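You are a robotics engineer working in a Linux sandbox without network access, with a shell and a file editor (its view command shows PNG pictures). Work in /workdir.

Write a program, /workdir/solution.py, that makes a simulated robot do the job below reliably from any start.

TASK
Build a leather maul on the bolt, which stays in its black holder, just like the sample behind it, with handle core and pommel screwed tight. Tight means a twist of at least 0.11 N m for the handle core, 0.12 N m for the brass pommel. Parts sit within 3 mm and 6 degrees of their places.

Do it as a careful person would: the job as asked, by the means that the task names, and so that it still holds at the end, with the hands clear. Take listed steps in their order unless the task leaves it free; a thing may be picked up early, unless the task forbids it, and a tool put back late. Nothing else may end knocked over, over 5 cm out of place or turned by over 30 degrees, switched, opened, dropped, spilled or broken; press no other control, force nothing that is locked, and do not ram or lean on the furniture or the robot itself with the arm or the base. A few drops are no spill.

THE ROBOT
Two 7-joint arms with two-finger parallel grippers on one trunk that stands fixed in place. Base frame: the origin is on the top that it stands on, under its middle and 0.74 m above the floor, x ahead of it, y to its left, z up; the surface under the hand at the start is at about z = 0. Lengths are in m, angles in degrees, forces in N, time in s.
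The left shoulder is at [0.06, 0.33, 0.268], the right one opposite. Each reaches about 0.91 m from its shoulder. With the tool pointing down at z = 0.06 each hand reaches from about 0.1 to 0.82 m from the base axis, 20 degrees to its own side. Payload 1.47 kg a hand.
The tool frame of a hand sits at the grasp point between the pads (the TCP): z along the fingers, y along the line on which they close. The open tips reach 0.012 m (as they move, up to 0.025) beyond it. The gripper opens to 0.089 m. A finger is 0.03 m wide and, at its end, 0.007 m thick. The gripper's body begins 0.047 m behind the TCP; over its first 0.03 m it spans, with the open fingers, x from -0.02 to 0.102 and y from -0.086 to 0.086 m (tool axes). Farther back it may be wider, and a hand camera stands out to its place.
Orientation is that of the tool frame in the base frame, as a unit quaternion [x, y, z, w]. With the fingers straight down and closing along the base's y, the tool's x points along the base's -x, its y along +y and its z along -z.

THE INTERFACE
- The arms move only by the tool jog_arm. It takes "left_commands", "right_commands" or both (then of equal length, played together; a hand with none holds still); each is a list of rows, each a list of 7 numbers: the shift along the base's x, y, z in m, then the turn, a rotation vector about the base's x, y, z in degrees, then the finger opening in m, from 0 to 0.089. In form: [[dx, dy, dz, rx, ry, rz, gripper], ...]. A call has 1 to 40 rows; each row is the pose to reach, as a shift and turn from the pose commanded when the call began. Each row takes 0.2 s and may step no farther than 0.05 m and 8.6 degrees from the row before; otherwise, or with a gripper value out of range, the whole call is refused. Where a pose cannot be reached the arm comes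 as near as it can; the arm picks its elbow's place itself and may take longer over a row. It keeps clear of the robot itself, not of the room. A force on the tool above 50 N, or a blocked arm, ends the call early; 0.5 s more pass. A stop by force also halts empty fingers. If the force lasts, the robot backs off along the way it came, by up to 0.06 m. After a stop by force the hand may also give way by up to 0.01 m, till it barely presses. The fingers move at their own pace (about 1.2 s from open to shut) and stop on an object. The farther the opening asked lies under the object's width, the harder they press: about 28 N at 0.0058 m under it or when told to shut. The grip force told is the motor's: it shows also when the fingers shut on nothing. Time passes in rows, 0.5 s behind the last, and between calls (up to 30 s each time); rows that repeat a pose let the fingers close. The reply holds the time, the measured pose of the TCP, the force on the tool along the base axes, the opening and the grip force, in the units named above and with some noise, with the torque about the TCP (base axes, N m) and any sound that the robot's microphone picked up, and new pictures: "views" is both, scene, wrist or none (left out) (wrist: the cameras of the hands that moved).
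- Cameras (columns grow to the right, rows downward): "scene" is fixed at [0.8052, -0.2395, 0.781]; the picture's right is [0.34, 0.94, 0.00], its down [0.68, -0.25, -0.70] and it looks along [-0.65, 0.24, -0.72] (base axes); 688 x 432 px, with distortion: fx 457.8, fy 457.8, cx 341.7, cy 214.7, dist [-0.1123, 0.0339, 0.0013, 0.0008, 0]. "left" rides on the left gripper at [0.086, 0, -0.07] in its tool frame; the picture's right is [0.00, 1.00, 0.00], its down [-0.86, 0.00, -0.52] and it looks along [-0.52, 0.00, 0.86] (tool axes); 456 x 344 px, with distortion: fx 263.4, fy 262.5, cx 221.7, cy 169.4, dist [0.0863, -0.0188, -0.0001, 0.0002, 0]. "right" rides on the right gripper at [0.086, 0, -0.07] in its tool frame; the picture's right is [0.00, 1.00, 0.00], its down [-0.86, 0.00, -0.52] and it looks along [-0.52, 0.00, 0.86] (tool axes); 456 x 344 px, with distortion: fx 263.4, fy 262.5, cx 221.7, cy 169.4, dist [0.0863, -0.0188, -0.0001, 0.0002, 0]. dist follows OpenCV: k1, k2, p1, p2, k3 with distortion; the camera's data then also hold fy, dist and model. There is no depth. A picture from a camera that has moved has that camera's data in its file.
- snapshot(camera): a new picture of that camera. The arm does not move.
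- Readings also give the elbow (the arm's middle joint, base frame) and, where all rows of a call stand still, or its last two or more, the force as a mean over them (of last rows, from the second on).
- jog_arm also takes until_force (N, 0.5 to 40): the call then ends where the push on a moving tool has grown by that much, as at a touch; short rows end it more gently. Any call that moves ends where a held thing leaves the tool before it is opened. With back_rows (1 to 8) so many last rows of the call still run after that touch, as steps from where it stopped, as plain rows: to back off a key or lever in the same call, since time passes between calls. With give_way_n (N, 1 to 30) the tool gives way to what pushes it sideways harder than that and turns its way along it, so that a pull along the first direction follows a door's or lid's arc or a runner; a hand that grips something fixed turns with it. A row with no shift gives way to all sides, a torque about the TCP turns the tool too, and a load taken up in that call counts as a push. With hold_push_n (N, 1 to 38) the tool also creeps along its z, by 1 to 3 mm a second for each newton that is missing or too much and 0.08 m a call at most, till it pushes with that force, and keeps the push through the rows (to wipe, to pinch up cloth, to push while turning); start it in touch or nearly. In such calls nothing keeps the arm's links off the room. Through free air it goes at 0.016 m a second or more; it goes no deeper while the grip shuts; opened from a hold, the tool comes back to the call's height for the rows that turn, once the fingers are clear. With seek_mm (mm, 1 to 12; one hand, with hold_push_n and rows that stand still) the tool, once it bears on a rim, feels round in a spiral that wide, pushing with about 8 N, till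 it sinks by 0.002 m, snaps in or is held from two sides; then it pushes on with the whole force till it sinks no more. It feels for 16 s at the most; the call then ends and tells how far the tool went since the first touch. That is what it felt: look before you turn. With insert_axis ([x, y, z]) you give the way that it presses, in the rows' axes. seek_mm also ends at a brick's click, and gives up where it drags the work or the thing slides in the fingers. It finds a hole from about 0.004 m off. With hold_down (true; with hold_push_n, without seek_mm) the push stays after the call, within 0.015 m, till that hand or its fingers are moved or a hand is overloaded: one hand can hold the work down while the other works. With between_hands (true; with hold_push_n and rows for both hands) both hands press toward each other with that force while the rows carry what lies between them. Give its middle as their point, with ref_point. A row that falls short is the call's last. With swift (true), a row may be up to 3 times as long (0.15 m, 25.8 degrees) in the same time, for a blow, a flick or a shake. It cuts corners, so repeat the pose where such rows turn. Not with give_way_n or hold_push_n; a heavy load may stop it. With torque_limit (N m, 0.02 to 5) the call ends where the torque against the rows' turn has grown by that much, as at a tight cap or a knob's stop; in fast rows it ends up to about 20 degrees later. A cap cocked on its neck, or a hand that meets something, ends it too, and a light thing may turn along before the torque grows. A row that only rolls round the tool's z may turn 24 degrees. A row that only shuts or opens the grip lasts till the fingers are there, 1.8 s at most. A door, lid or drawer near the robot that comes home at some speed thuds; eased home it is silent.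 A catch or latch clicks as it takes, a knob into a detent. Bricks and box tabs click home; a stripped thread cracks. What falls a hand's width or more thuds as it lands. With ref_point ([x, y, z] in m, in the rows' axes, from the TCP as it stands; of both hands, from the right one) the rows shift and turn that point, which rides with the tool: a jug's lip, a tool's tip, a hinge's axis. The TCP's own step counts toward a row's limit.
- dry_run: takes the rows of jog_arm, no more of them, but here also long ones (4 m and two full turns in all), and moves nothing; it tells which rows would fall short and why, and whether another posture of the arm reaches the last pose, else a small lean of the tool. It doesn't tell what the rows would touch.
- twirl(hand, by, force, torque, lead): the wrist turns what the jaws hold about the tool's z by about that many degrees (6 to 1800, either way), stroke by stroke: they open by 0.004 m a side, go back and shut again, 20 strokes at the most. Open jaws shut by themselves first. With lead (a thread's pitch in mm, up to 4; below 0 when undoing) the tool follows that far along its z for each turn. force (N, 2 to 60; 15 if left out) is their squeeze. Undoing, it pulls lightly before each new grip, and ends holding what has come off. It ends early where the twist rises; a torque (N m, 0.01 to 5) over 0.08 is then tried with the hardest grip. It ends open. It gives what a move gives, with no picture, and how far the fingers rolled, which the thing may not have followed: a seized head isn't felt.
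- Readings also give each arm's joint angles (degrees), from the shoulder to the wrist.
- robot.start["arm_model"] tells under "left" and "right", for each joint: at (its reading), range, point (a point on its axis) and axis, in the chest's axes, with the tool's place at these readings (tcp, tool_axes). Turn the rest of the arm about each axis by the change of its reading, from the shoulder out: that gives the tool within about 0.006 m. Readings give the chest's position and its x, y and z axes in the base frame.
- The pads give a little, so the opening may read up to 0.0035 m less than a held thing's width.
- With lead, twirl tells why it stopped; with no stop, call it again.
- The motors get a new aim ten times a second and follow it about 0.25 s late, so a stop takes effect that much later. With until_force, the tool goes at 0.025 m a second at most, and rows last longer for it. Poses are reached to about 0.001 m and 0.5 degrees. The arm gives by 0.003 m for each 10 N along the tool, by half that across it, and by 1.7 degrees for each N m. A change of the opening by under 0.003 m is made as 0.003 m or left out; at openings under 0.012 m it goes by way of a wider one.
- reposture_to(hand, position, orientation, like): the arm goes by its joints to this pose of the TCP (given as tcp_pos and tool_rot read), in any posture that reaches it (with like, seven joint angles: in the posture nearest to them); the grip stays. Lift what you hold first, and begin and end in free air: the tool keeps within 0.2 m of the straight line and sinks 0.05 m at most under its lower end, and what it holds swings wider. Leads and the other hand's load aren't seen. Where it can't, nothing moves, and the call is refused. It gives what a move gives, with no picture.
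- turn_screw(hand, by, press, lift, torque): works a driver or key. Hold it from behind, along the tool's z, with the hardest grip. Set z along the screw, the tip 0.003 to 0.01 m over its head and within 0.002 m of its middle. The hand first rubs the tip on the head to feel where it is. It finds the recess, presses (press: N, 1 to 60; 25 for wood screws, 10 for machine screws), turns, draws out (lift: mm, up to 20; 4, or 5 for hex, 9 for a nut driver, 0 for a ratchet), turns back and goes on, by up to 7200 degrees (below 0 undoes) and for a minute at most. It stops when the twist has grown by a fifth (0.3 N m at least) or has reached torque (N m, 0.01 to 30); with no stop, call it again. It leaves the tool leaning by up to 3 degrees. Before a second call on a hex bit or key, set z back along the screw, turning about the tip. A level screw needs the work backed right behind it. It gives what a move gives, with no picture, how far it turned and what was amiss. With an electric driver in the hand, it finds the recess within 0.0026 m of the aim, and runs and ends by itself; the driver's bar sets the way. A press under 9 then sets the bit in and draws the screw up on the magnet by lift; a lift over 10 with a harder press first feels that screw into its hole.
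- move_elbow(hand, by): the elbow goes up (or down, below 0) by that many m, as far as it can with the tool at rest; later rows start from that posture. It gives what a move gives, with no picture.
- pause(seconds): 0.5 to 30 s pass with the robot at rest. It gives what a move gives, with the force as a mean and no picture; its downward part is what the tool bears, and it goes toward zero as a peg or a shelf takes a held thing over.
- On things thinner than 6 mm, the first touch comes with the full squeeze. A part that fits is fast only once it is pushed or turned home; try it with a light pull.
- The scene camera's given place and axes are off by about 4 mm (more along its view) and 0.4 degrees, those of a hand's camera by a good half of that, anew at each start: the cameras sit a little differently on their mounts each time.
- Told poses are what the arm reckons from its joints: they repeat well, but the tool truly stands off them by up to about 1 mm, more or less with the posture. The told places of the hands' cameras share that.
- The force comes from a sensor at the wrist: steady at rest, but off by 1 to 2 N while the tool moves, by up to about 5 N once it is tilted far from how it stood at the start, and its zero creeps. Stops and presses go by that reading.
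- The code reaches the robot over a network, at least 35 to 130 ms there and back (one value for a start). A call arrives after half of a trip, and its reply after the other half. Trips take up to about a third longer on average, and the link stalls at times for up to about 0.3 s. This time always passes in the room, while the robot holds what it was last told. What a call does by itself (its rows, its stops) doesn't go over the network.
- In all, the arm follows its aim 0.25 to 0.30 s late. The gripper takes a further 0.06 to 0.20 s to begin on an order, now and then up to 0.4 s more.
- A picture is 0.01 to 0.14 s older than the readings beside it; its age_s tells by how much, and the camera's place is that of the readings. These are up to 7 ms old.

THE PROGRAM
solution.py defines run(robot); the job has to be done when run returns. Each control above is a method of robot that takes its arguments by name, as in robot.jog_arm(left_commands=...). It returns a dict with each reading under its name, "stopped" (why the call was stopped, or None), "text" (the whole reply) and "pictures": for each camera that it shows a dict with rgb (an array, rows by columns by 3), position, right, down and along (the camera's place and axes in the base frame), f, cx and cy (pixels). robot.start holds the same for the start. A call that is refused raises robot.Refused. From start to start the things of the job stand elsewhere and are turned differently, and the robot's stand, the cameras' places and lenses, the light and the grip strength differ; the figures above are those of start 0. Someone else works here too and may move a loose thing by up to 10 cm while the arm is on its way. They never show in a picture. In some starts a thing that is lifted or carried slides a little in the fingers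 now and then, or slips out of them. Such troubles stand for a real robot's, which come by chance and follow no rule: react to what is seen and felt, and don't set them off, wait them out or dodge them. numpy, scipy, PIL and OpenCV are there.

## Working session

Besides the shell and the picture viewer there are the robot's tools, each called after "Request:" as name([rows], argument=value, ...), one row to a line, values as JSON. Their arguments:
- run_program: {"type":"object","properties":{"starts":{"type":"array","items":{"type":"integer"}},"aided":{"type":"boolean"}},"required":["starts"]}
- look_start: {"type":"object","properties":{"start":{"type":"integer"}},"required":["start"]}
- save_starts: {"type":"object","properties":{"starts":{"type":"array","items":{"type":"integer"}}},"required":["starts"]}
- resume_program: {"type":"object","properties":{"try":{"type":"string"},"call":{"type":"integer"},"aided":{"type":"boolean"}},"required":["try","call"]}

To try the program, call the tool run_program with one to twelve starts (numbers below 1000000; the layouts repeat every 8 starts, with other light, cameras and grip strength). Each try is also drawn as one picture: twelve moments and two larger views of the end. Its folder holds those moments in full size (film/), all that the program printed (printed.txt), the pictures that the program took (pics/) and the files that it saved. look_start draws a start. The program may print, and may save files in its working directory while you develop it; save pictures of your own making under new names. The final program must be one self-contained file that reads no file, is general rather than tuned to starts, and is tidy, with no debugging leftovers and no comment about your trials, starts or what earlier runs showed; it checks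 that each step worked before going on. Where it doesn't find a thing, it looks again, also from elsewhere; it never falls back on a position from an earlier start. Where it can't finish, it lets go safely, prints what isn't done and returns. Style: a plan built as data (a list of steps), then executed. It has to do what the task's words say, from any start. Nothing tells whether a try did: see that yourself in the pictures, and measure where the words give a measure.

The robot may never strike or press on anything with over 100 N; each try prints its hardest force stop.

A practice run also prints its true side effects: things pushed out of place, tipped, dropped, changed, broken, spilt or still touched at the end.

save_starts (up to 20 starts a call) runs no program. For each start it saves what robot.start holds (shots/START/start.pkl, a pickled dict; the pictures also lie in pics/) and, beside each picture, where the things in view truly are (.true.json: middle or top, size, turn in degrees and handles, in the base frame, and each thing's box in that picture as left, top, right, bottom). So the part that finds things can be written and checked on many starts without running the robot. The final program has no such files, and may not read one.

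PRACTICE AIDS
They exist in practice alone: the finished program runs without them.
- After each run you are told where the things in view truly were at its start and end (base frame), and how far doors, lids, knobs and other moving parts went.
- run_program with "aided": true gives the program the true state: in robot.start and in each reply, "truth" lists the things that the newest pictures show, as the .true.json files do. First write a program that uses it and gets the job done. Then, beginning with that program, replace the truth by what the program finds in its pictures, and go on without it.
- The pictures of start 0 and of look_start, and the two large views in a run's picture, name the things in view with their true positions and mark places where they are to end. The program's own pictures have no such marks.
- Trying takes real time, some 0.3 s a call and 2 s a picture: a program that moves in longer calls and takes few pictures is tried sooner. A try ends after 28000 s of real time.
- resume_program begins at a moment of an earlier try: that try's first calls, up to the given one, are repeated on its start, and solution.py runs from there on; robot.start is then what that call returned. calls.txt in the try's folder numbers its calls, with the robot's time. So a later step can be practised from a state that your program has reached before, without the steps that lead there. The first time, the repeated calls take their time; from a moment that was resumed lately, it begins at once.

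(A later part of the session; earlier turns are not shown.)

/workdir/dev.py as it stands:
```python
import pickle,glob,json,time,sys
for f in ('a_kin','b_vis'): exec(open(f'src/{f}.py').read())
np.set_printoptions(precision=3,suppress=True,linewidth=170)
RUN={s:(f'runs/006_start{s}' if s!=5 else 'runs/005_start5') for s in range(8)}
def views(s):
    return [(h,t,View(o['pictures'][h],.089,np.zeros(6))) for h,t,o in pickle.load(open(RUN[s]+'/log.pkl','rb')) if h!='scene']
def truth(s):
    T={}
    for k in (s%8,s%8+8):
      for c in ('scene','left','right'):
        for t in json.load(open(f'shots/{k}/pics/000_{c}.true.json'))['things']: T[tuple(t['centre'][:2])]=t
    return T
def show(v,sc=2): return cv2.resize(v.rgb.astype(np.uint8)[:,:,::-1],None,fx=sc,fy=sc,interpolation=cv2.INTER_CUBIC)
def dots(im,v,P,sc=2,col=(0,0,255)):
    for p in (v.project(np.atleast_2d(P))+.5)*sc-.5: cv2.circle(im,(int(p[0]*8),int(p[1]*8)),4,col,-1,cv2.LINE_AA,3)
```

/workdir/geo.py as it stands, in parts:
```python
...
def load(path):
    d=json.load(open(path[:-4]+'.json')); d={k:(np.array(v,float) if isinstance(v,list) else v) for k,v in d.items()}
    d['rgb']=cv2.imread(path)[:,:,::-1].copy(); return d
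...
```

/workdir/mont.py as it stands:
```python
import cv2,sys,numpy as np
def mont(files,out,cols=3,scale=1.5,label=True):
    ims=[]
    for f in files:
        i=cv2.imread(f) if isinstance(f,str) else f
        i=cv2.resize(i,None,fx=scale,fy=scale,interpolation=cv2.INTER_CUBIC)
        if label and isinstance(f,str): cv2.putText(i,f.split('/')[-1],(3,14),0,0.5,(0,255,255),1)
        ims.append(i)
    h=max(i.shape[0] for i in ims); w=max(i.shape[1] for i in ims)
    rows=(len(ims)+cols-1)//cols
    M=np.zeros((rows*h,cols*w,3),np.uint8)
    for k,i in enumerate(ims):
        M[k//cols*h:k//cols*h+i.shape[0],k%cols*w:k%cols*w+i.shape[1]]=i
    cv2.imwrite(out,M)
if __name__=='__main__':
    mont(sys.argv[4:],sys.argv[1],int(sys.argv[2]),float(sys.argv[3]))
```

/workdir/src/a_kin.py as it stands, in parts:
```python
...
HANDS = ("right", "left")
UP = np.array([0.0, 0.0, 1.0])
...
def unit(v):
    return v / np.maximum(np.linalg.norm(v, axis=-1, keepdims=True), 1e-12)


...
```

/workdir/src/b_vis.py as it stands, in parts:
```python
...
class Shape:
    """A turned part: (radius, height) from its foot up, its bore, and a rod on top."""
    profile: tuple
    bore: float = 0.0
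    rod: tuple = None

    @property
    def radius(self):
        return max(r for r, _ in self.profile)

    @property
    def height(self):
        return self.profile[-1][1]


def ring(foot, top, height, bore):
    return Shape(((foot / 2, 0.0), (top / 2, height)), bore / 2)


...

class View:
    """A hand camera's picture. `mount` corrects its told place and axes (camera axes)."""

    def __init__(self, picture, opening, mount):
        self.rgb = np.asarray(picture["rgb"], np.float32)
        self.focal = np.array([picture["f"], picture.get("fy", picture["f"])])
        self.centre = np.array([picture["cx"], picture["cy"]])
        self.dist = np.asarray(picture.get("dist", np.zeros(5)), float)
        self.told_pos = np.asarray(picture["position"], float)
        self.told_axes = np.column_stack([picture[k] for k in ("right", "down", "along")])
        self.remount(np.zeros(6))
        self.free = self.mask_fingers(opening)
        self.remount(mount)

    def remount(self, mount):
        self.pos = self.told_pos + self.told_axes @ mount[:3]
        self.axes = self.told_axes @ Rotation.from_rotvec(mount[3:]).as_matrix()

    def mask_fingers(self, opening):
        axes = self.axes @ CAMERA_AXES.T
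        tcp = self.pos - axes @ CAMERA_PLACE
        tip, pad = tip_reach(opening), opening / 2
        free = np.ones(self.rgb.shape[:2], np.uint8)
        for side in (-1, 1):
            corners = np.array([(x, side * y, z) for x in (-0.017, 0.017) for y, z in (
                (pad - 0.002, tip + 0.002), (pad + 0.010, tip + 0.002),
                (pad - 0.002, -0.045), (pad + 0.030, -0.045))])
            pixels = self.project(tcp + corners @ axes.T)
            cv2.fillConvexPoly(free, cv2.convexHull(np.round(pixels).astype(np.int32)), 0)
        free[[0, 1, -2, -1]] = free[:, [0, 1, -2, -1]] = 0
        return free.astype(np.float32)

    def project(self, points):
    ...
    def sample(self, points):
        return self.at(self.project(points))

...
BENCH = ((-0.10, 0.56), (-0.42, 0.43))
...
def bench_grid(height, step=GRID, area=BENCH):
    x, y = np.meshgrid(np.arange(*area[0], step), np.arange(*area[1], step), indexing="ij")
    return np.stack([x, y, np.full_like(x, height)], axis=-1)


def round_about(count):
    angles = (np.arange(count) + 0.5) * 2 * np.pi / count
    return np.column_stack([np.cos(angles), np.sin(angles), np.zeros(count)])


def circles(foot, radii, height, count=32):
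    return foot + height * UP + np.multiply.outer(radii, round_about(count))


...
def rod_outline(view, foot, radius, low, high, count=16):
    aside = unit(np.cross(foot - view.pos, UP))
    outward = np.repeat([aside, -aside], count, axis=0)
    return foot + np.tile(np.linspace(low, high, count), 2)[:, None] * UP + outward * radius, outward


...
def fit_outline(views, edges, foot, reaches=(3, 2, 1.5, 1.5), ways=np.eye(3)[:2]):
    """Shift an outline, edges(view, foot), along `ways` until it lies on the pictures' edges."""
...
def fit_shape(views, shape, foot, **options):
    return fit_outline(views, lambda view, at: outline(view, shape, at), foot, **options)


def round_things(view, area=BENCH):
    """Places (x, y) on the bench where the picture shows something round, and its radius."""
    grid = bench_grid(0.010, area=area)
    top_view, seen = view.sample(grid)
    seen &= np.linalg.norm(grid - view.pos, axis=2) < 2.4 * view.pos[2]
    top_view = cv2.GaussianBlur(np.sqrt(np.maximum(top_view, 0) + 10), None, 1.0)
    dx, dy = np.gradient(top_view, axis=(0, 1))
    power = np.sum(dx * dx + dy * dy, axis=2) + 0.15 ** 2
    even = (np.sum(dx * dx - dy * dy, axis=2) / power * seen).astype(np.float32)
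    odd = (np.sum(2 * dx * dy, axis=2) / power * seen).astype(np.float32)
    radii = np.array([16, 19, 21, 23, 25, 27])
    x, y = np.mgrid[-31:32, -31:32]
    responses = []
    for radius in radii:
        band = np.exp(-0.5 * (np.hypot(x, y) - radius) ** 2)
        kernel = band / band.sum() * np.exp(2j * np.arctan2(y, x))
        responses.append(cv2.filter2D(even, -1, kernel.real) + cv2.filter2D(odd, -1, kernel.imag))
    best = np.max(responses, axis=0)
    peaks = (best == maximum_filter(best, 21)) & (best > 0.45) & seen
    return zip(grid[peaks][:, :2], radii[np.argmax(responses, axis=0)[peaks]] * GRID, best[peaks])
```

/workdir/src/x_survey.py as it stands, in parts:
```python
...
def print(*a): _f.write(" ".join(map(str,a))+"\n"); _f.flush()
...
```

View /workdir/tmp/m.png

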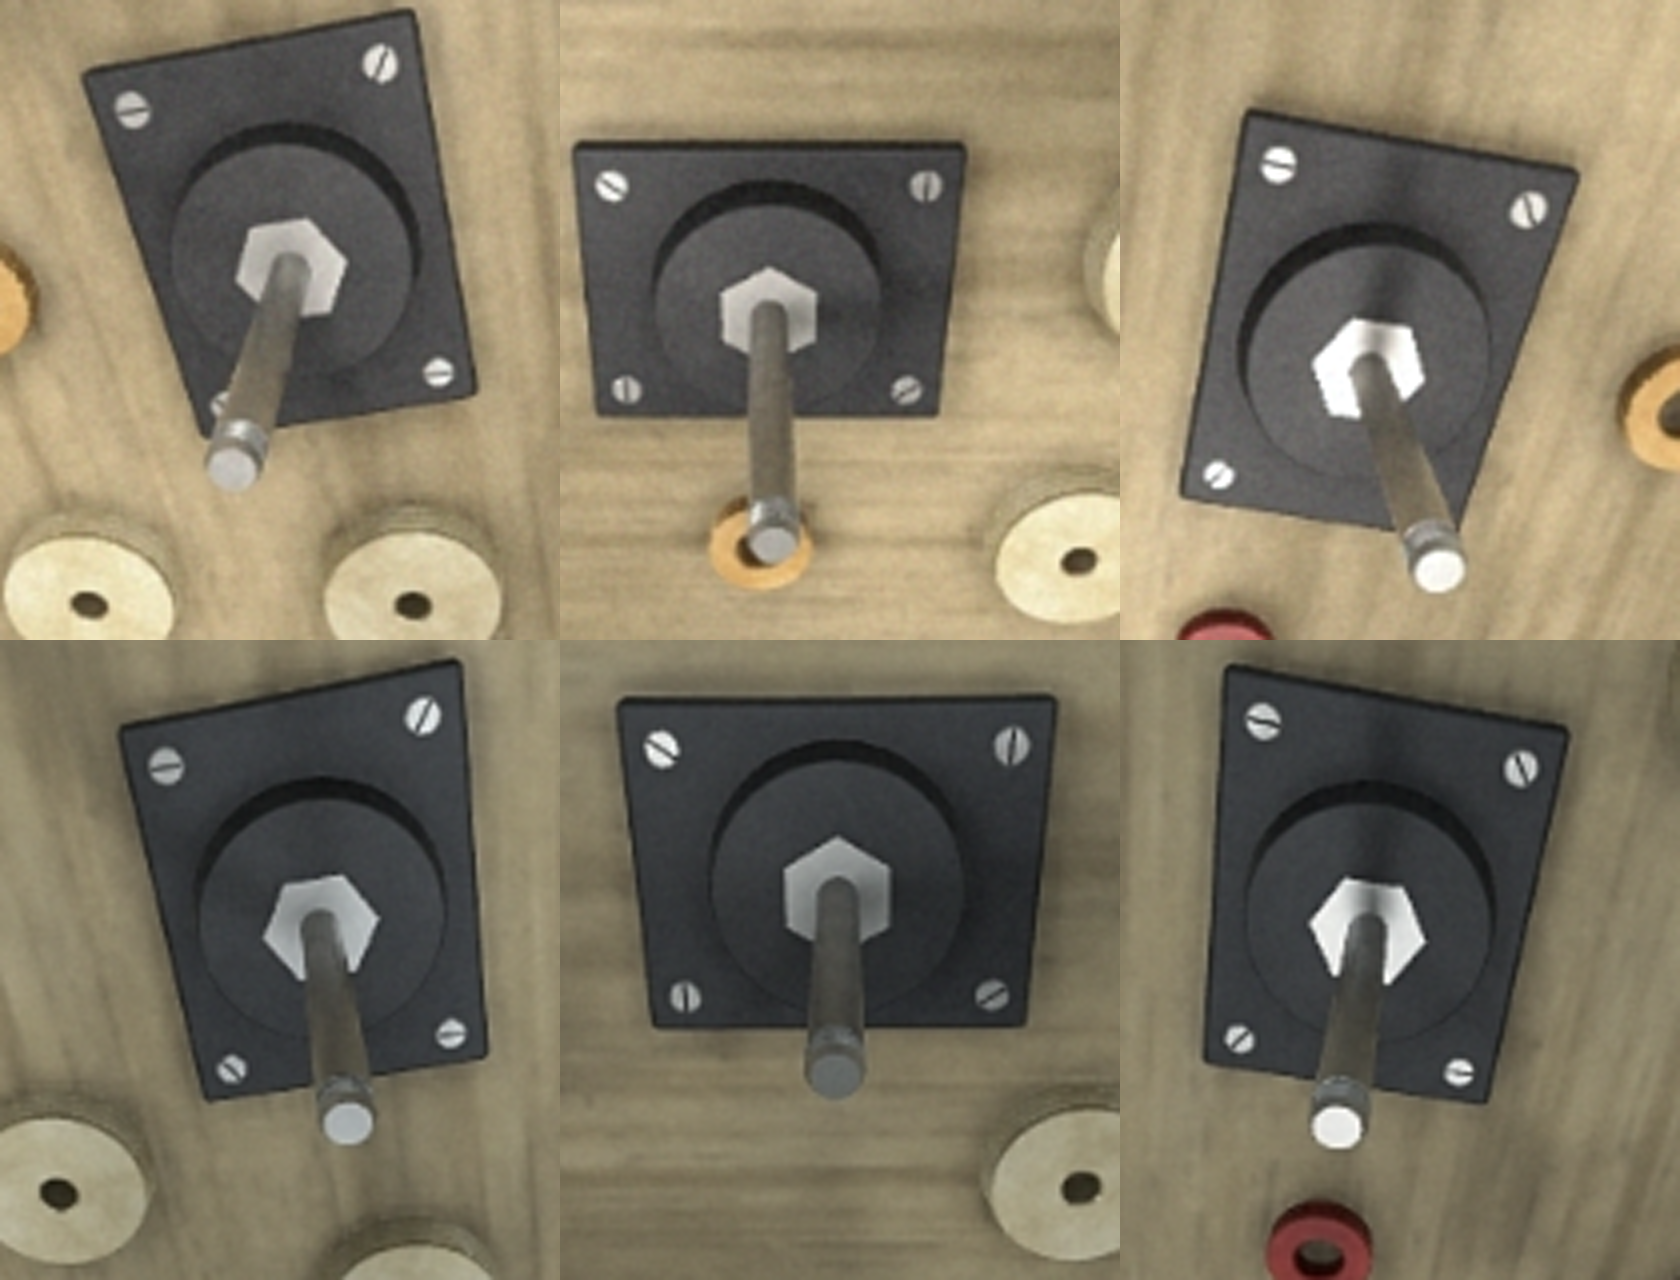

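```bash
cd /workdir; python3 - <<'E'
s=open('src/b_vis.py').read()
s=s.replace('''    """A turned part: (radius, height) from its foot up, its bore, and a rod on top."""
    profile: tuple
''','''    """A turned part: (radius, height) from its foot up, its bore, and a rod on top."""
    material: str
    profile: tuple
''')
i=s.index('def ring(foot'); j=s.index('# ----',i)
s=s[:i]+'''def ring(material, foot, top, height, bore):
    return Shape(material, ((foot / 2, 0.0), (top / 2, height)), bore / 2)


PLATE, SPACER, CORE, POMMEL = "brass plate", "steel spacer", "handle core", "brass pommel"
DISCS = {f"{size} mm rawhide disc": ring("rawhide", size / 1000, (size - 4) / 1000, 0.014, 0.011)
         for size in (58, 54, 50, 46, 42)}
WASHERS = {f"{colour} washer": ring(colour, 0.032, 0.032, 0.010, 0.015)
           for colour in ("black", "brown", "red", "tan")}
SHAPES = {
    PLATE: ring("brass", 0.048, 0.048, 0.008, 0.0115),
    SPACER: ring("steel", 0.038, 0.038, 0.008, 0.0115),
    CORE: Shape("brass", ((0.018, 0.0), (0.018, 0.006), (0.016, 0.014)), rod=(0.007, 0.118)),
    POMMEL: Shape("brass", ((0.017, 0.0), (0.017, 0.011), (0.0145, 0.015), (0.009, 0.0185), (0.002, 0.020))),
    **DISCS, **WASHERS,
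}
HEAD = (PLATE, *DISCS, SPACER)
HANDLE_BANDS, BAND = 11, 0.010
SEAT, BOLT_TOP, BOLT_RADIUS, BOLT_FLAT = 0.023, 0.117, 0.005, 0.0038
HANDLE_FOOT = SEAT + sum(SHAPES[name].height for name in (*HEAD, CORE))

# Redness, blueness and lightness against the bench (logarithms), and how much they vary.
TINTS = {
    "black": ((-0.09, 0.20, -0.95), (0.05, 0.08, 0.28)),
    "brown": ((0.21, 0.02, -0.62), (0.08, 0.09, 0.25)),
    "red": ((0.62, 0.18, -0.68), (0.15, 0.08, 0.25)),
    "tan": ((0.10, -0.14, 0.10), (0.05, 0.07, 0.20)),
    "rawhide": ((-0.04, 0.05, 0.28), (0.04, 0.06, 0.16)),
    "steel": ((-0.09, 0.21, 0.15), (0.04, 0.06, 0.28)),
    "brass": ((0.06, -0.47, 0.05), (0.09, 0.15, 0.35)),
}


'''+s[j:]
s=s.replace('''class View:
    """A hand camera's picture. `mount` corrects its told place and axes (camera axes)."""

    def __init__(self, picture, opening, mount):
''','''class View:
    """A hand camera's picture. `mount` corrects its told place and axes (camera axes)."""

    def __init__(self, picture, opening, mount, wood=None):
''')
s=s.replace('''        self.remount(mount)

    def remount''','''        self.remount(mount)
        self.wood = self.bench_colour() if wood is None else wood

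    def bench_colour(self):
        colours, seen = self.sample(bench_grid(0.0, 0.005, ((0.05, 0.43), (-0.36, 0.36))))
        return np.median(colours[seen], axis=0)

    def tint(self, colours):
        ratio = np.log(np.maximum(colours, 4.0) / self.wood)
        return ratio - ratio[..., 1:2] * [1, 0, 1]

    def brass(self, points):
        """How much like brass the points look, from 0 to 1."""
        colours, seen = self.sample(points)
        tint = self.tint(colours)
        return (np.clip((-tint[..., 2] - 0.18) / 0.2, 0, 1) * np.clip((0.4 - tint[..., 0]) / 0.15, 0, 1)
                * (tint[..., 1] > -1.2) * seen)

    def remount''')
open('src/b_vis.py','w').write(s)
E
sed -i 's/^# Redness, blueness and lightness against the bench (logarithms), and how much they vary./# Redness, lightness and blueness against the bench (logarithms), and how much they vary./' src/b_vis.py
python3 - <<'E'
import re
s=open('/workdir/src/b_vis.py').read()
s=re.sub(r'\(\((-?[\d.]+), (-?[\d.]+), (-?[\d.]+)\), \((-?[\d.]+), (-?[\d.]+), (-?[\d.]+)\)\),\n',r'((\1, \3, \2), (\4, \6, \5)),\n',s)
open('/workdir/src/b_vis.py','w').write(s)
E
grep -n -A9 '^TINTS' src/b_vis.py
cat > src/c_find.py <<'E'


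def brass_things(view, area=BENCH):
    """Places (x, y) on the bench where the picture shows a patch of brass."""
    grid = bench_grid(0.008, 0.002, area)
    near = np.linalg.norm(grid - view.pos, axis=2) < 2.4 * view.pos[2]
    share = cv2.GaussianBlur((view.brass(grid) * near).astype(np.float32), None, 5.0)
    return grid[(share == maximum_filter(share, 21)) & (share > 0.35)][:, :2]


def tint_misfit(tint, material):
    usual, spread = TINTS[material]
    return np.linalg.norm((tint - usual) / spread)


def tint_on_bench(view, foot):
    """The tint of what lies at `foot`; None where the bench doesn't show round it."""
    top = view.colour(circles(foot, [0.0095, 0.0115, 0.0135], 0.010))
    colours, seen = view.sample(circles(foot, [0.036, 0.044, 0.052], 0.0))
    around = view.tint(colours[seen])
    around = around[np.hypot(around[:, 0], around[:, 2]) < 0.1]
    if top is None or len(around) < max(0.35 * seen.sum(), 12):
        return None
    return view.tint(top) - [0, np.median(around[:, 1]), 0]


@dataclass
class Sighting:
    view: View
    name: str
    foot: np.ndarray
    score: float
    tint: np.ndarray


def identify(view, place, names, reaches=(3, 2, 1.5, 1.5)):
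    """Which of the named parts lies at the place, if any."""
    tint = tint_on_bench(view, np.append(place, 0.0))
    best, fits = None, {}
    for name in names if tint is not None else ():
        shape = SHAPES[name]
        misfit = tint_misfit(tint, shape.material)
        if misfit > 4.5:
            continue
        if shape.profile not in fits:
            fits[shape.profile] = fit_shape([view], shape, [*place, 0.0], reaches=reaches)
        fit = fits[shape.profile]
        score = fit.score - 0.03 * misfit
        if fit.seen > 0.6 and fit.score > 0.45 and (best is None or score > best.score):
            best = Sighting(view, name, fit.foot, score, tint)
    return best


def sight_parts(view, area=BENCH):
    """All parts that the picture shows within the area."""
    found = [identify(view, place, (CORE, POMMEL, PLATE), (6, 4, 3, 2, 1.5))
             for place in brass_things(view, area)]
    for place, radius in round_things(view, area):
        names = [name for name, shape in SHAPES.items()
                 if shape.bore and abs(shape.profile[-1][0] - radius) < 0.0035]
        found.append(identify(view, place, names))
    kept = []
    for sighting in sorted(filter(None, found), key=lambda s: -s.score):
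        if all(np.linalg.norm(sighting.foot - other.foot) > 0.025 for other in kept):
            kept.append(sighting)
    return kept


@dataclass(eq=False)
class Part:
    name: str
    foot: np.ndarray
    sightings: list = field(default_factory=list)

    @property
    def shape(self):
        return SHAPES[self.name]

    @property
    def weight(self):
        return sum(s.score for s in self.sightings if s.name == self.name)


def merge(sightings):
    """The parts that the sightings add up to."""
    parts = []
    for sighting in sorted(sightings, key=lambda s: -s.score):
        part = next((p for p in parts if np.linalg.norm(p.foot - sighting.foot) < 0.014), None)
        if part is None:
            part = Part(sighting.name, sighting.foot)
            parts.append(part)
        part.sightings.append(sighting)
        part.foot = np.mean([s.foot for s in part.sightings], axis=0)
        part.name = max(SHAPES, key=lambda name: sum(s.score for s in part.sightings if s.name == name))
    return parts


def find_holder(views):
    """Where the pictures show the bolt's bright head in the middle of a black boss, or None."""
    area, step = ((0.10, 0.42), (-0.20, 0.20)), 0.002
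    grid = bench_grid(SEAT, step, area)
    x, y = np.mgrid[-16:17, -16:17] * step
    head, boss = np.hypot(x, y) < 0.010, np.abs(np.hypot(x, y) - 0.024) < 0.007
    total = np.zeros(grid.shape[:2])
    for view in views:
        colours, seen = view.sample(grid)
        dark = ((view.tint(colours)[..., 1] < -0.45) & seen).astype(np.float32)
        light = seen - dark
        total += cv2.filter2D(dark, -1, boss / boss.sum()) ** 4 * cv2.filter2D(light, -1, head / head.sum())
    total = cv2.GaussianBlur(total, None, 1.5)
    return grid.reshape(-1, 3)[np.argmax(total)] * [1, 1, 0] if total.max() > 0.3 else None


def bolt_outline(view, top):
    shank, outward = rod_outline(view, top, BOLT_RADIUS, -0.060, -0.006)
    rim = round_about(24)
    return np.vstack([shank, top + rim * BOLT_FLAT]), np.vstack([outward, rim])


def find_bolt(views, guess):
    """The middle of the bolt's top."""
    starts = [guess + [x, y, 0] for x in (-0.004, 0, 0.004) for y in (-0.004, 0, 0.004)]
    fits = [fit_outline(views, bolt_outline, [*start[:2], BOLT_TOP], (5, 3, 2)) for start in starts]
    return fit_outline(views, bolt_outline, max(fits, key=lambda f: f.score).foot, ways=np.eye(3))


def calibrate(marks):
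    """The camera's mount that brings marks, each a list of (view, place seen), to agree."""
    seen = [(i, view, view.project(place)) for i, mark in enumerate(marks) for view, place in mark]
    first = np.array([np.mean([place for _, place in mark], axis=0) for mark in marks])
    views = {id(view): view for _, view, _ in seen}.values()
    spread = np.repeat([0.002, np.radians(0.25)], 3)
    play = np.where(first[:, 2:] > 0.05, 0.003, [0.01, 0.01, 0.0003])

    def misfit(x):
        for view in views:
            view.remount(x[:6] * spread)
        places = first + x[6:].reshape(-1, 3) * play
        pixels = np.concatenate([view.project(places[i]) - pixel for i, view, pixel in seen]) / 0.5
        return np.concatenate([x, pixels / (1 + (pixels / 2) ** 2) ** 0.25])

    best = least_squares(misfit, np.zeros(6 + first.size), max_nfev=12).x
    misfit(best)
    return best[:6] * spread


def front_of(view, feet, radius, heights):
    """Points on the side of upright cylinders that faces the camera: (..., height, 3, 3)."""
    toward = unit((view.pos - feet) * [1, 1, 0])[..., None, None, :]
    aside = np.cross(UP, toward)
    angle = np.radians([-30.0, 0.0, 30.0])[:, None]
    return (feet[..., None, None, :] + np.asarray(heights)[:, None, None] * UP
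            + radius * (np.cos(angle) * toward + np.sin(angle) * aside))


def find_maul(view, area):
    """The foot of a finished maul's grip, between its two brass bands, or None."""
    length = HANDLE_BANDS * BAND
    brass = [-0.011, -0.007, -0.003, length + 0.003, length + 0.007, length + 0.011]
    other = [-0.022, -0.018, 0.003, 0.007, length - 0.007, length - 0.003]

    def likeness(feet):
        share = view.brass(front_of(view, feet.reshape(-1, 3), 0.017, brass + other).reshape(-1, 36, 3))
        return (np.minimum(share[:, :9].mean(axis=1), share[:, 9:18].mean(axis=1))
                + share[:, :18].mean(axis=1) - share[:, 18:].mean(axis=1)) / 2

    feet = bench_grid(HANDLE_FOOT, 0.003, area).reshape(-1, 3)
    foot = feet[np.argmax(likeness(feet))]
    feet = foot + np.mgrid[-12:13, -12:13, -4:5].reshape(3, -1).T * 0.001
    scores = likeness(feet)
    return feet[scores > scores.max() - 0.03].mean(axis=0) if scores.max() > 0.6 else None


def read_grip(view, foot):
    """The washers of a grip, from its foot up."""
    heights = (np.arange(HANDLE_BANDS)[:, None] + np.linspace(0.25, 0.75, 5)) * BAND
    colours, _ = view.sample(front_of(view, foot, 0.016, heights.ravel()))
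    tints = view.tint(colours.reshape(HANDLE_BANDS, -1, 3).mean(axis=1))
    return tints
E
sed -i 's/best\[peaks\])$/)/; s/radii\[np.argmax(responses, axis=0)\[peaks\]\] \* GRID, )/radii[np.argmax(responses, axis=0)[peaks]] * GRID)/' src/b_vis.py; tail -3 src/b_vis.py
sed -i "s/for f in ('a_kin','b_vis')/for f in ('a_kin','b_vis','c_find')/" dev.py
cat > t_f.py <<'E'
exec(open('dev.py').read())
import collections
OUT={}
for s in map(int,sys.argv[1:]):
    V=views(s); t0=time.time()
    S=[x for h,t,v in V for x in sight_parts(v)]
    P=merge(S); print('start',s,len(S),len(P),'t %.1f'%(time.time()-t0))
    T=truth(s)
    for p in sorted(P,key=lambda p:p.name):
        t=min(T.values(),key=lambda t:np.linalg.norm(np.array(t['centre'][:2])-p.foot[:2])); d=(p.foot[:2]-t['centre'][:2])*1000
        o=collections.Counter(x.name for x in p.sightings if x.name!=p.name)
        print('  %-20s'%p.name,p.foot[:2],len(p.sightings),'%.1f'%p.weight,dict(o) or '',(t['name'],d.round(1)) if abs(d).max()<20 else '')
    pickle.dump((V,P),open(f'tmp/P{s}.pkl','wb'))
E
python3 t_f.py 0 1
```

```text
44:TINTS = {
45-    "black": ((-0.09, -0.95, 0.20), (0.05, 0.28, 0.08)),
46-    "brown": ((0.21, -0.62, 0.02), (0.08, 0.25, 0.09)),
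47-    "red": ((0.62, -0.68, 0.18), (0.15, 0.25, 0.08)),
48-    "tan": ((0.10, 0.10, -0.14), (0.05, 0.20, 0.07)),
49-    "rawhide": ((-0.04, 0.28, 0.05), (0.04, 0.16, 0.06)),
50-    "steel": ((-0.09, 0.15, 0.21), (0.04, 0.28, 0.06)),
51-    "brass": ((0.06, 0.05, -0.47), (0.09, 0.35, 0.15)),
52-}
53-
    peaks = (best == maximum_filter(best, 21)) & (best > 0.45) & seen
    return zip(grid[peaks][:, :2], radii[np.argmax(responses, axis=0)[peaks]] * GRID)

start 0 131 24 t 19.4
  42 mm rawhide disc   [ 0.211 -0.198] 7 5.5  ('smallest rawhide disc', array([3.1, 1.3]))
  46 mm rawhide disc   [ 0.339 -0.085] 7 5.6  ('small rawhide disc', array([3.1, 0.7]))
  50 mm rawhide disc   [ 0.111 -0.214] 7 5.6  ('middling rawhide disc', array([5.1, 0.9]))
  54 mm rawhide disc   [ 0.141 -0.096] 12 9.2  ('large rawhide disc', array([3.2, 0.1]))
  58 mm rawhide disc   [ 0.238 -0.113] 8 6.2  ('largest rawhide disc', array([3.9, 0.6]))
  black washer         [0.34  0.124] 6 4.0  
  black washer         [0.106 0.112] 9 5.3  ('leather washer', array([ 5.4, -1.9]))
  brass plate          [ 0.243 -0.312] 5 3.6  ('wide brass plate', array([3.4, 1.7]))
  brass plate          [-0.018  0.129] 1 0.4  
  brass pommel         [ 0.068 -0.134] 6 3.4 {'handle core': 1} 
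  brass pommel         [0.046 0.221] 3 1.4  
  brass pommel         [-0.111  0.087] 1 0.4  
  brown washer         [0.255 0.239] 5 3.2  ('leather washer', array([ 1.9, -2.9]))
  brown washer         [0.124 0.176] 7 4.0  ('leather washer', array([ 4.5, -3.4]))
  brown washer         [0.332 0.275] 2 1.4  ('leather washer', array([2.4, 0.1]))
  brown washer         [0.334 0.326] 4 2.6  ('leather washer', array([ 0.6, -3. ]))
  brown washer         [0.328 0.261] 1 0.4  ('leather washer', array([ -1.7, -14.1]))
  red washer           [0.245 0.102] 8 5.6  ('leather washer', array([ 2.8, -1.4]))
  red washer           [0.376 0.211] 1 0.8  ('leather washer', array([ 3.3, -0. ]))
  steel spacer         [ 0.354 -0.32 ] 3 2.3  ('steel spacer', array([2.6, 1. ]))
  steel spacer         [0.042 0.117] 1 0.5  
  tan washer           [0.153 0.242] 8 5.8  ('leather washer', array([ 3. , -3.1]))
  tan washer           [0.358 0.022] 7 5.2  ('leather washer', array([1.7, 0.7]))
  tan washer           [0.141 0.001] 12 8.4  
start 1 120 20 t 19.0
  42 mm rawhide disc   [ 0.33  -0.097] 7 5.5  ('smallest rawhide disc', array([-1.9,  0.2]))
  46 mm rawhide disc   [ 0.383 -0.025] 6 4.7  ('small rawhide disc', array([-1.9, -0.2]))
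  50 mm rawhide disc   [ 0.015 -0.237] 3 2.4  ('middling rawhide disc', array([-0.7, -0.5]))
  54 mm rawhide disc   [ 0.247 -0.116] 8 6.1  ('large rawhide disc', array([-1.5, -0.1]))
  58 mm rawhide disc   [ 0.413 -0.109] 3 2.3  ('largest rawhide disc', array([-2.7, -0.7]))
  black washer         [0.168 0.115] 9 5.9  
  black washer         [0.22  0.263] 5 3.1  ('leather washer', array([-1.8, -2.3]))
  brass plate          [ 0.147 -0.208] 7 5.0  ('wide brass plate', array([-1. ,  0.1]))
  brass pommel         [ 0.048 -0.144] 6 2.0 {'handle core': 3} 
  brass pommel         [0.097 0.207] 6 3.1  
  brown washer         [0.369 0.29 ] 1 0.8  ('leather washer', array([-3.2,  0.7]))
  brown washer         [0.29  0.318] 4 2.4  ('leather washer', array([-1.8,  0.4]))
  brown washer         [0.093 0.093] 10 5.5  ('leather washer', array([ 0.3, -0.5]))
  brown washer         [0.319 0.22 ] 3 1.9  ('leather washer', array([-1.4,  0.7]))
  red washer           [0.259 0.128] 7 5.0  ('leather washer', array([-1.8,  0.1]))
  red washer           [0.338 0.125] 6 4.0  ('leather washer', array([-2. ,  0.8]))
  steel spacer         [ 0.393 -0.204] 1 0.8  ('steel spacer', array([-1.9,  0.2]))
  tan washer           [0.3   0.054] 9 6.8  ('leather washer', array([-1.9, -0.1]))
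  tan washer           [0.172 0.196] 9 6.7  ('leather washer', array([-1.8,  0.1]))
  tan washer           [ 0.108 -0.003] 10 7.2  ('leather washer', array([-0.7, -0.3]))
```

```bash
cd /workdir; (python3 t_f.py 2 3 4 > tmp/f1.txt &  python3 t_f.py 5 6 7 > tmp/f2.txt; wait); cat tmp/f1.txt tmp/f2.txt | awk '/^start/ || ($0 !~ /\(/) || /\{/'
cat > t_c.py <<'E'
exec(open('dev.py').read())
for s in range(8):
    V,P=pickle.load(open(f'tmp/P{s}.pkl','rb')); T=truth(s); out={}
    for hand in HANDS:
        t0=time.time()
        vs=[v for h,t,v in V if h==hand]; close=[v for h,t,v in V if h==hand and t>=10]
        marks=[[(x.view,x.foot) for x in p.sightings if x.view in vs and x.name==p.name] for p in P if p.shape.bore]
        marks=[m for m in marks if len(m)>1]
        m=calibrate(marks)
        H=find_holder(vs); f=find_bolt(close,H)
        singles=[fit_outline([v],bolt_outline,f.foot) for v in close]
        m2=calibrate(marks0:=[[(v,x.foot) for v,x in zip(close,singles)]]+[[(x.view,fit_shape([x.view],p.shape,x.foot,reaches=(4,2,1.5)).foot) for x in p.sightings if x.view in vs and x.name==p.name] for p in P if p.shape.bore and sum(x.view in vs and x.name==p.name for x in p.sightings)>1])
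        f2=find_bolt(close,H)
        E=[]
        for p in P:
            t=min(T.values(),key=lambda t:np.linalg.norm(np.array(t['centre'][:2])-p.foot[:2]))
            w=[x.view for x in p.sightings if x.view in vs]
            if w and np.linalg.norm(p.foot[:2]-t['centre'][:2])<0.01: E.append((fit_shape(w,p.shape,p.foot,reaches=(4,2,1.5)).foot[:2]-t['centre'][:2])*1000)
        print(s,hand,m2[:3]*1000,np.degrees(m2[3:]),'bolt',f.foot*1000,f2.foot*1000,'%.2f %.2f'%(f2.score,f2.swell*1000),'err',np.mean(E,0),np.std(E,0),'%.1f'%(time.time()-t0))
    pickle.dump((V,P),open(f'tmp/Q{s}.pkl','wb'))
E
python3 t_c.py
```

```text
start 2 125 23 t 21.3
  42 mm rawhide disc   [0.036 0.101] 1 0.4  
  black washer         [0.33  0.196] 4 2.3  
  brass pommel         [ 0.07  -0.089] 10 6.2 {'handle core': 1} 
  brass pommel         [0.037 0.229] 4 2.0  
  tan washer           [0.144 0.161] 7 5.0  
start 3 108 22 t 20.0
  black washer         [0.338 0.104] 6 3.8  
  brass pommel         [ 0.064 -0.135] 6 2.0 {'handle core': 3} 
  brass pommel         [0.08 0.25] 8 4.3  
  tan washer           [0.114 0.132] 6 3.6 {'brown washer': 1} ('leather washer', array([5.3, 0.7]))
start 4 131 21 t 20.7
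  black washer         [0.277 0.199] 5 2.9  
  brass pommel         [ 0.055 -0.118] 8 4.1 {'handle core': 2} 
  brass pommel         [0.154 0.322] 4 1.9  
  steel spacer         [ 0.328 -0.319] 4 2.3 {'42 mm rawhide disc': 1} ('steel spacer', array([-2.6,  3.3]))
  steel spacer         [0.04  0.117] 1 0.4  
  tan washer           [0.139 0.055] 13 8.7  
start 5 125 23 t 20.8
  54 mm rawhide disc   [0.04 0.13] 1 0.4  
  black washer         [0.253 0.171] 7 4.7  
  brass pommel         [ 0.11  -0.084] 13 4.9 {'handle core': 6} 
  brass pommel         [0.168 0.338] 6 3.0  
  brass pommel         [-0.101  0.131] 2 0.8  
  steel spacer         [0.088 0.166] 1 0.5  
  tan washer           [0.118 0.054] 13 9.8  
start 6 129 24 t 20.5
  58 mm rawhide disc   [-0.018  0.122] 1 0.5  
  black washer         [0.258 0.168] 7 4.7  
  black washer         [0.045 0.116] 1 0.4  
  brass pommel         [0.214 0.366] 3 1.5  
  handle core          [ 0.007 -0.098] 10 3.8 {'brass pommel': 4} 
  steel spacer         [0.041 0.167] 1 0.4  
  tan washer           [0.121 0.116] 10 7.6  
start 7 110 21 t 20.1
  black washer         [0.391 0.193] 1 0.7  
  brass pommel         [ 0.101 -0.183] 5 2.9 {'handle core': 1} 
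  brass pommel         [0.094 0.228] 9 5.5  
  steel spacer         [0.085 0.164] 1 0.5  
  tan washer           [0.288 0.136] 6 5.1  
0 right [-2.835  1.831 -0.072] [-0.164  0.048  0.131] bolt [225.39   -0.029 118.435] [225.421   0.083 118.571] 0.77 0.12 err [0.626 0.084] [0.374 0.246] 5.0
0 left [ 1.255  1.004 -2.933] [-0.176 -0.12   0.265] bolt [226.155   0.256 118.487] [226.101   0.302 118.174] 0.76 0.09 err [ 1.28  -0.089] [0.27  0.284] 5.7
1 right [ 0.67  -0.11  -3.623] [ 0.031 -0.073  0.243] bolt [224.04   -0.344 118.608] [224.011  -0.257 118.417] 0.79 0.06 err [-0.939 -0.6  ] [0.363 0.251] 4.2
1 left [ 0.711 -1.285 -1.741] [0.034 0.144 0.217] bolt [224.013  -1.226 118.616] [224.02   -1.24  118.629] 0.71 0.13 err [-0.592 -1.013] [0.248 0.369] 6.2
2 right [ 2.626  0.949 -0.515] [ 0.084 -0.332  0.077] bolt [224.913  -0.335 118.583] [224.963  -0.022 118.365] 0.67 0.10 err [ 0.082 -0.192] [0.329 0.459] 5.2
2 left [2.215 0.188 0.367] [0.08  0.116 0.14 ] bolt [224.416   0.691 118.765] [224.44    1.007 118.815] 0.71 0.12 err [-0.593  0.782] [0.321 0.344] 5.4
3 right [-0.272  1.641  1.244] [-0.242  0.231  0.093] bolt [224.825   0.086 118.203] [224.837   0.127 118.261] 0.79 0.06 err [0.021 0.104] [0.506 0.299] 3.6
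3 left [-0.503  1.361 -5.958] [-0.224  0.149  0.077] bolt [224.198   0.625 118.751] [224.189   0.742 118.44 ] 0.69 0.14 err [-0.951  0.671] [0.881 0.494] 4.0
4 right [ 1.81   0.313 -1.512] [-0.079 -0.138 -0.206] bolt [224.807  -0.072 118.326] [224.812   0.019 118.307] 0.77 0.08 err [ 0.015 -0.046] [0.433 0.428] 4.8
4 left [ 2.249 -1.997 -4.339] [-0.178  0.064 -0.245] bolt [223.556   0.377 118.638] [223.605   0.472 118.673] 0.62 0.09 err [-1.186  0.106] [0.79  0.513] 5.3
5 right [ 1.235 -1.456 -1.041] [-0.068 -0.181  0.077] bolt [274.989  -0.018 118.928] [274.904   0.218 118.976] 0.80 0.08 err [-0.167  0.321] [0.4   0.506] 3.6
5 left [-0.998  0.39  -3.654] [-0.195 -0.032 -0.135] bolt [274.596   1.537 118.498] [274.52    1.726 118.466] 0.74 0.01 err [-0.701  1.754] [0.294 0.312] 4.0
6 right [ 1.162  2.823 -0.898] [-0.235 -0.233  0.071] bolt [224.801   0.002 118.39 ] [224.885   0.141 118.923] 0.79 0.07 err [-0.209 -0.036] [0.487 0.635] 4.2
6 left [-0.694  0.743 -0.116] [-0.087 -0.297  0.082] bolt [226.157   0.466 118.712] [226.17    0.775 118.819] 0.75 0.06 err [1.071 0.374] [0.627 0.596] 4.1
7 right [-0.325  0.795  3.356] [ 0.144  0.131 -0.138] bolt [274.947  -0.794 117.59 ] [274.95   -0.777 117.649] 0.73 0.15 err [-0.211 -0.771] [0.756 0.664] 2.7
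7 left [1.127 0.623 2.261] [-0.232  0.1    0.28 ] bolt [274.949  -1.194 118.489] [274.936  -1.087 118.526] 0.80 0.09 err [-0.176 -1.17 ] [0.269 0.32 ] 3.0
```

```bash
cd /workdir; cat > t_sh.py <<'E'
exec(open('dev.py').read())
from mont import mont
def side(v,xy,z0,z1,w=0.03,res=0.0002):
    d=np.array([*xy,0])-v.pos; d[2]=0; d=unit(d); u=np.array([d[1],-d[0],0])
    a,b=np.meshgrid(np.arange(-w,w,res),np.arange(z1,z0,-res))
    im=np.clip(v.sample(np.array([*xy,0])+a[...,None]*u+b[...,None]*UP)[0],0,255).astype(np.uint8)[:,:,::-1].copy()
    for z in np.arange(np.ceil(z0*100)/100,z1,0.01):
        y=int(round((z1-z)/res)); cv2.line(im,(0,y),(25,y),(255,0,0),1); cv2.putText(im,'%d'%round(z*1000),(26,y+4),0,0.4,(255,0,0),1)
    for a in np.arange(-w,w,0.005):
        x=int(round((a+w)/res)); cv2.line(im,(x,0),(x,15),(255,0,0),1)
    return im
if __name__=='__main__':
  ims=[]
  for s,xy in ((5,(0.11,-0.084)),(2,(0.07,-0.089))):
    V,P=pickle.load(open(f'tmp/Q{s}.pkl','rb'))
    p=min(P,key=lambda p:np.linalg.norm(p.foot[:2]-xy))
    vs=[x.view for x in p.sightings if any(x.view is v and h=='right' for h,t,v in V)]
    f=fit_outline(vs,lambda v,at:rod_outline(v,at,0.007,0.03,0.1),p.foot,(6,4,3,2,1.5)); print(f)
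    for v in vs:
        if v.sample(f.foot+np.array([[0,0,0.13]]))[1].all():
            im=side(v,f.foot[:2],-0.03,0.15); cv2.putText(im,'el %d'%np.degrees(np.arcsin(unit(v.pos-f.foot-UP*.1)[2])),(200,40),0,.5,(0,0,255)); ims.append(im)
  mont(ims[:6],'tmp/m.png',6,1)
E
python3 t_sh.py
```

```text
Fit(foot=array([ 0.109, -0.086,  0.   ]), score=np.float64(0.7696243252853735), seen=np.float64(0.6383928571428571), swell=np.float64(-1.431875693142102e-05))
Fit(foot=array([ 0.07 , -0.091,  0.   ]), score=np.float64(0.632233097151015), seen=np.float64(0.7447916666666666), swell=np.float64(-4.7996410570949525e-05))
```

View /workdir/tmp/m.png

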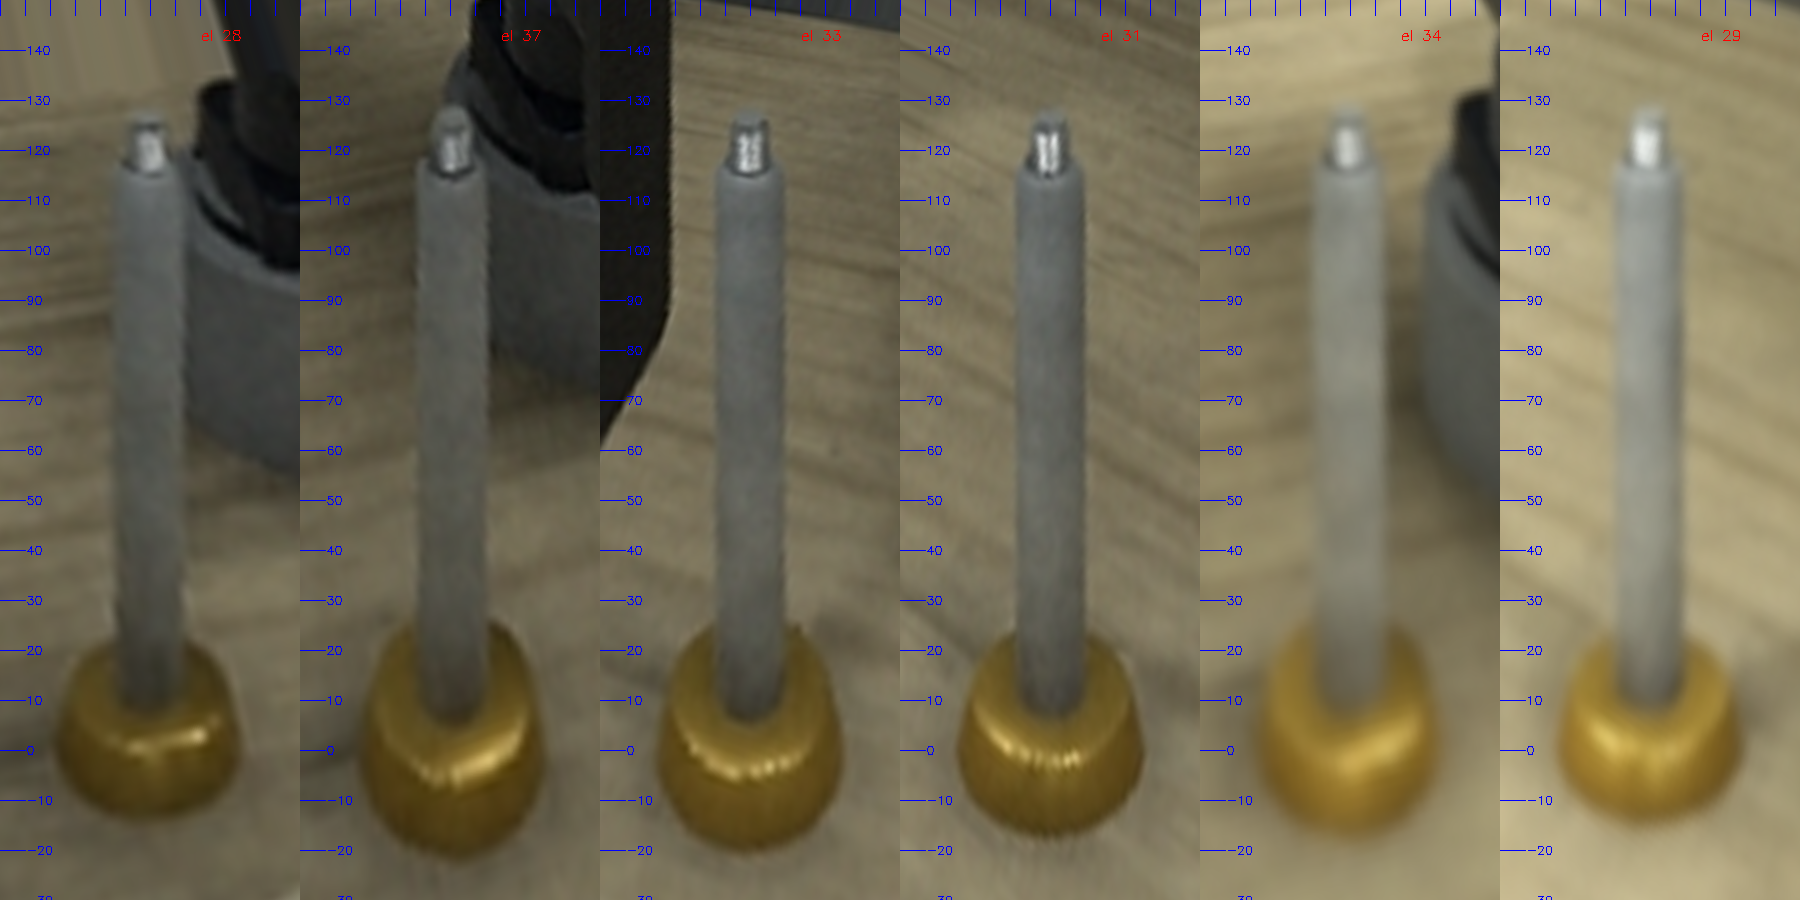

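```bash
cd /workdir; cat > t_sh2.py <<'E'
exec(open('t_sh.py').read().split('if __name__')[0])
print([ (t['name'],t['size'],t['centre'][2]) for t in truth(0).values()][:9])
ims=[]
for s in (5,0,3):
    V,P=pickle.load(open(f'tmp/Q{s}.pkl','rb'))
    vs=[v for h,t,v in V if h=='right']
    v=[v for h,t,v in V if h=='right' and t==3][0]
    foot=find_maul(v,((-0.08,0.2),(-0.3,0.3))); print(foot)
    good=[w for w in vs if w.sample(foot+np.array([[0,0,0.0],[0,0,0.02],[0,0,0.04]]))[1].all()]
    f=fit_outline(good,lambda v,at:rod_outline(v,at,0.016,0.005,0.1),foot,(6,4,3,2,1.5)); print(len(good),f)
    xy=f.foot[:2]+unit(v.pos[:2]-f.foot[:2])*0.016
    ims.append(side(v,xy,0.085,0.265))
  
for s,xy in ((7,(0.094,0.228)),):
    V,P=pickle.load(open(f'tmp/Q{s}.pkl','rb'))
    p=min(P,key=lambda p:np.linalg.norm(p.foot[:2]-xy))
    vs=[x.view for x in p.sightings if any(x.view is v and h=='left' for h,t,v in V)]
    f=fit_shape(vs,p.shape,p.foot,reaches=(6,4,3,2,1.5)); print(f)
    ims.append(np.vstack([side(v,f.foot[:2],-0.025,0.035) for v in vs[:3]]))
mont(ims,'tmp/m.png',6,1.2)
E
python3 t_sh2.py
```

```text
[('wide brass plate', [0.048, 0.048, 0.008], 0.004), ('largest rawhide disc', [0.058, 0.058, 0.014], 0.007), ('large rawhide disc', [0.054, 0.054, 0.014], 0.007), ('middling rawhide disc', [0.05, 0.05, 0.014], 0.007), ('small rawhide disc', [0.046, 0.046, 0.014], 0.007), ('smallest rawhide disc', [0.042, 0.042, 0.014], 0.007), ('steel spacer', [0.038, 0.038, 0.008], 0.004), ('leather washer', [0.032, 0.032, 0.01], 0.005), ('leather washer', [0.032, 0.032, 0.01], 0.005)]
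[0.051 0.13  0.119]
2 Fit(foot=array([0.056, 0.13 , 0.119]), score=np.float64(0.8321249202252753), seen=np.float64(0.953125), swell=np.float64(-0.0002754109988146286))
[0.001 0.128 0.12 ]
2 Fit(foot=array([0.006, 0.13 , 0.12 ]), score=np.float64(0.8170984772195743), seen=np.float64(0.84375), swell=np.float64(-0.0004469640074963969))
[0.003 0.129 0.121]
2 Fit(foot=array([0.006, 0.13 , 0.121]), score=np.float64(0.8538103510958732), seen=np.float64(0.84375), swell=np.float64(-0.00035618855542148323))
Fit(foot=array([0.092, 0.226, 0.   ]), score=np.float64(0.6494966028285563), seen=np.float64(0.8583333333333333), swell=np.float64(-0.0007403129738017237))
```

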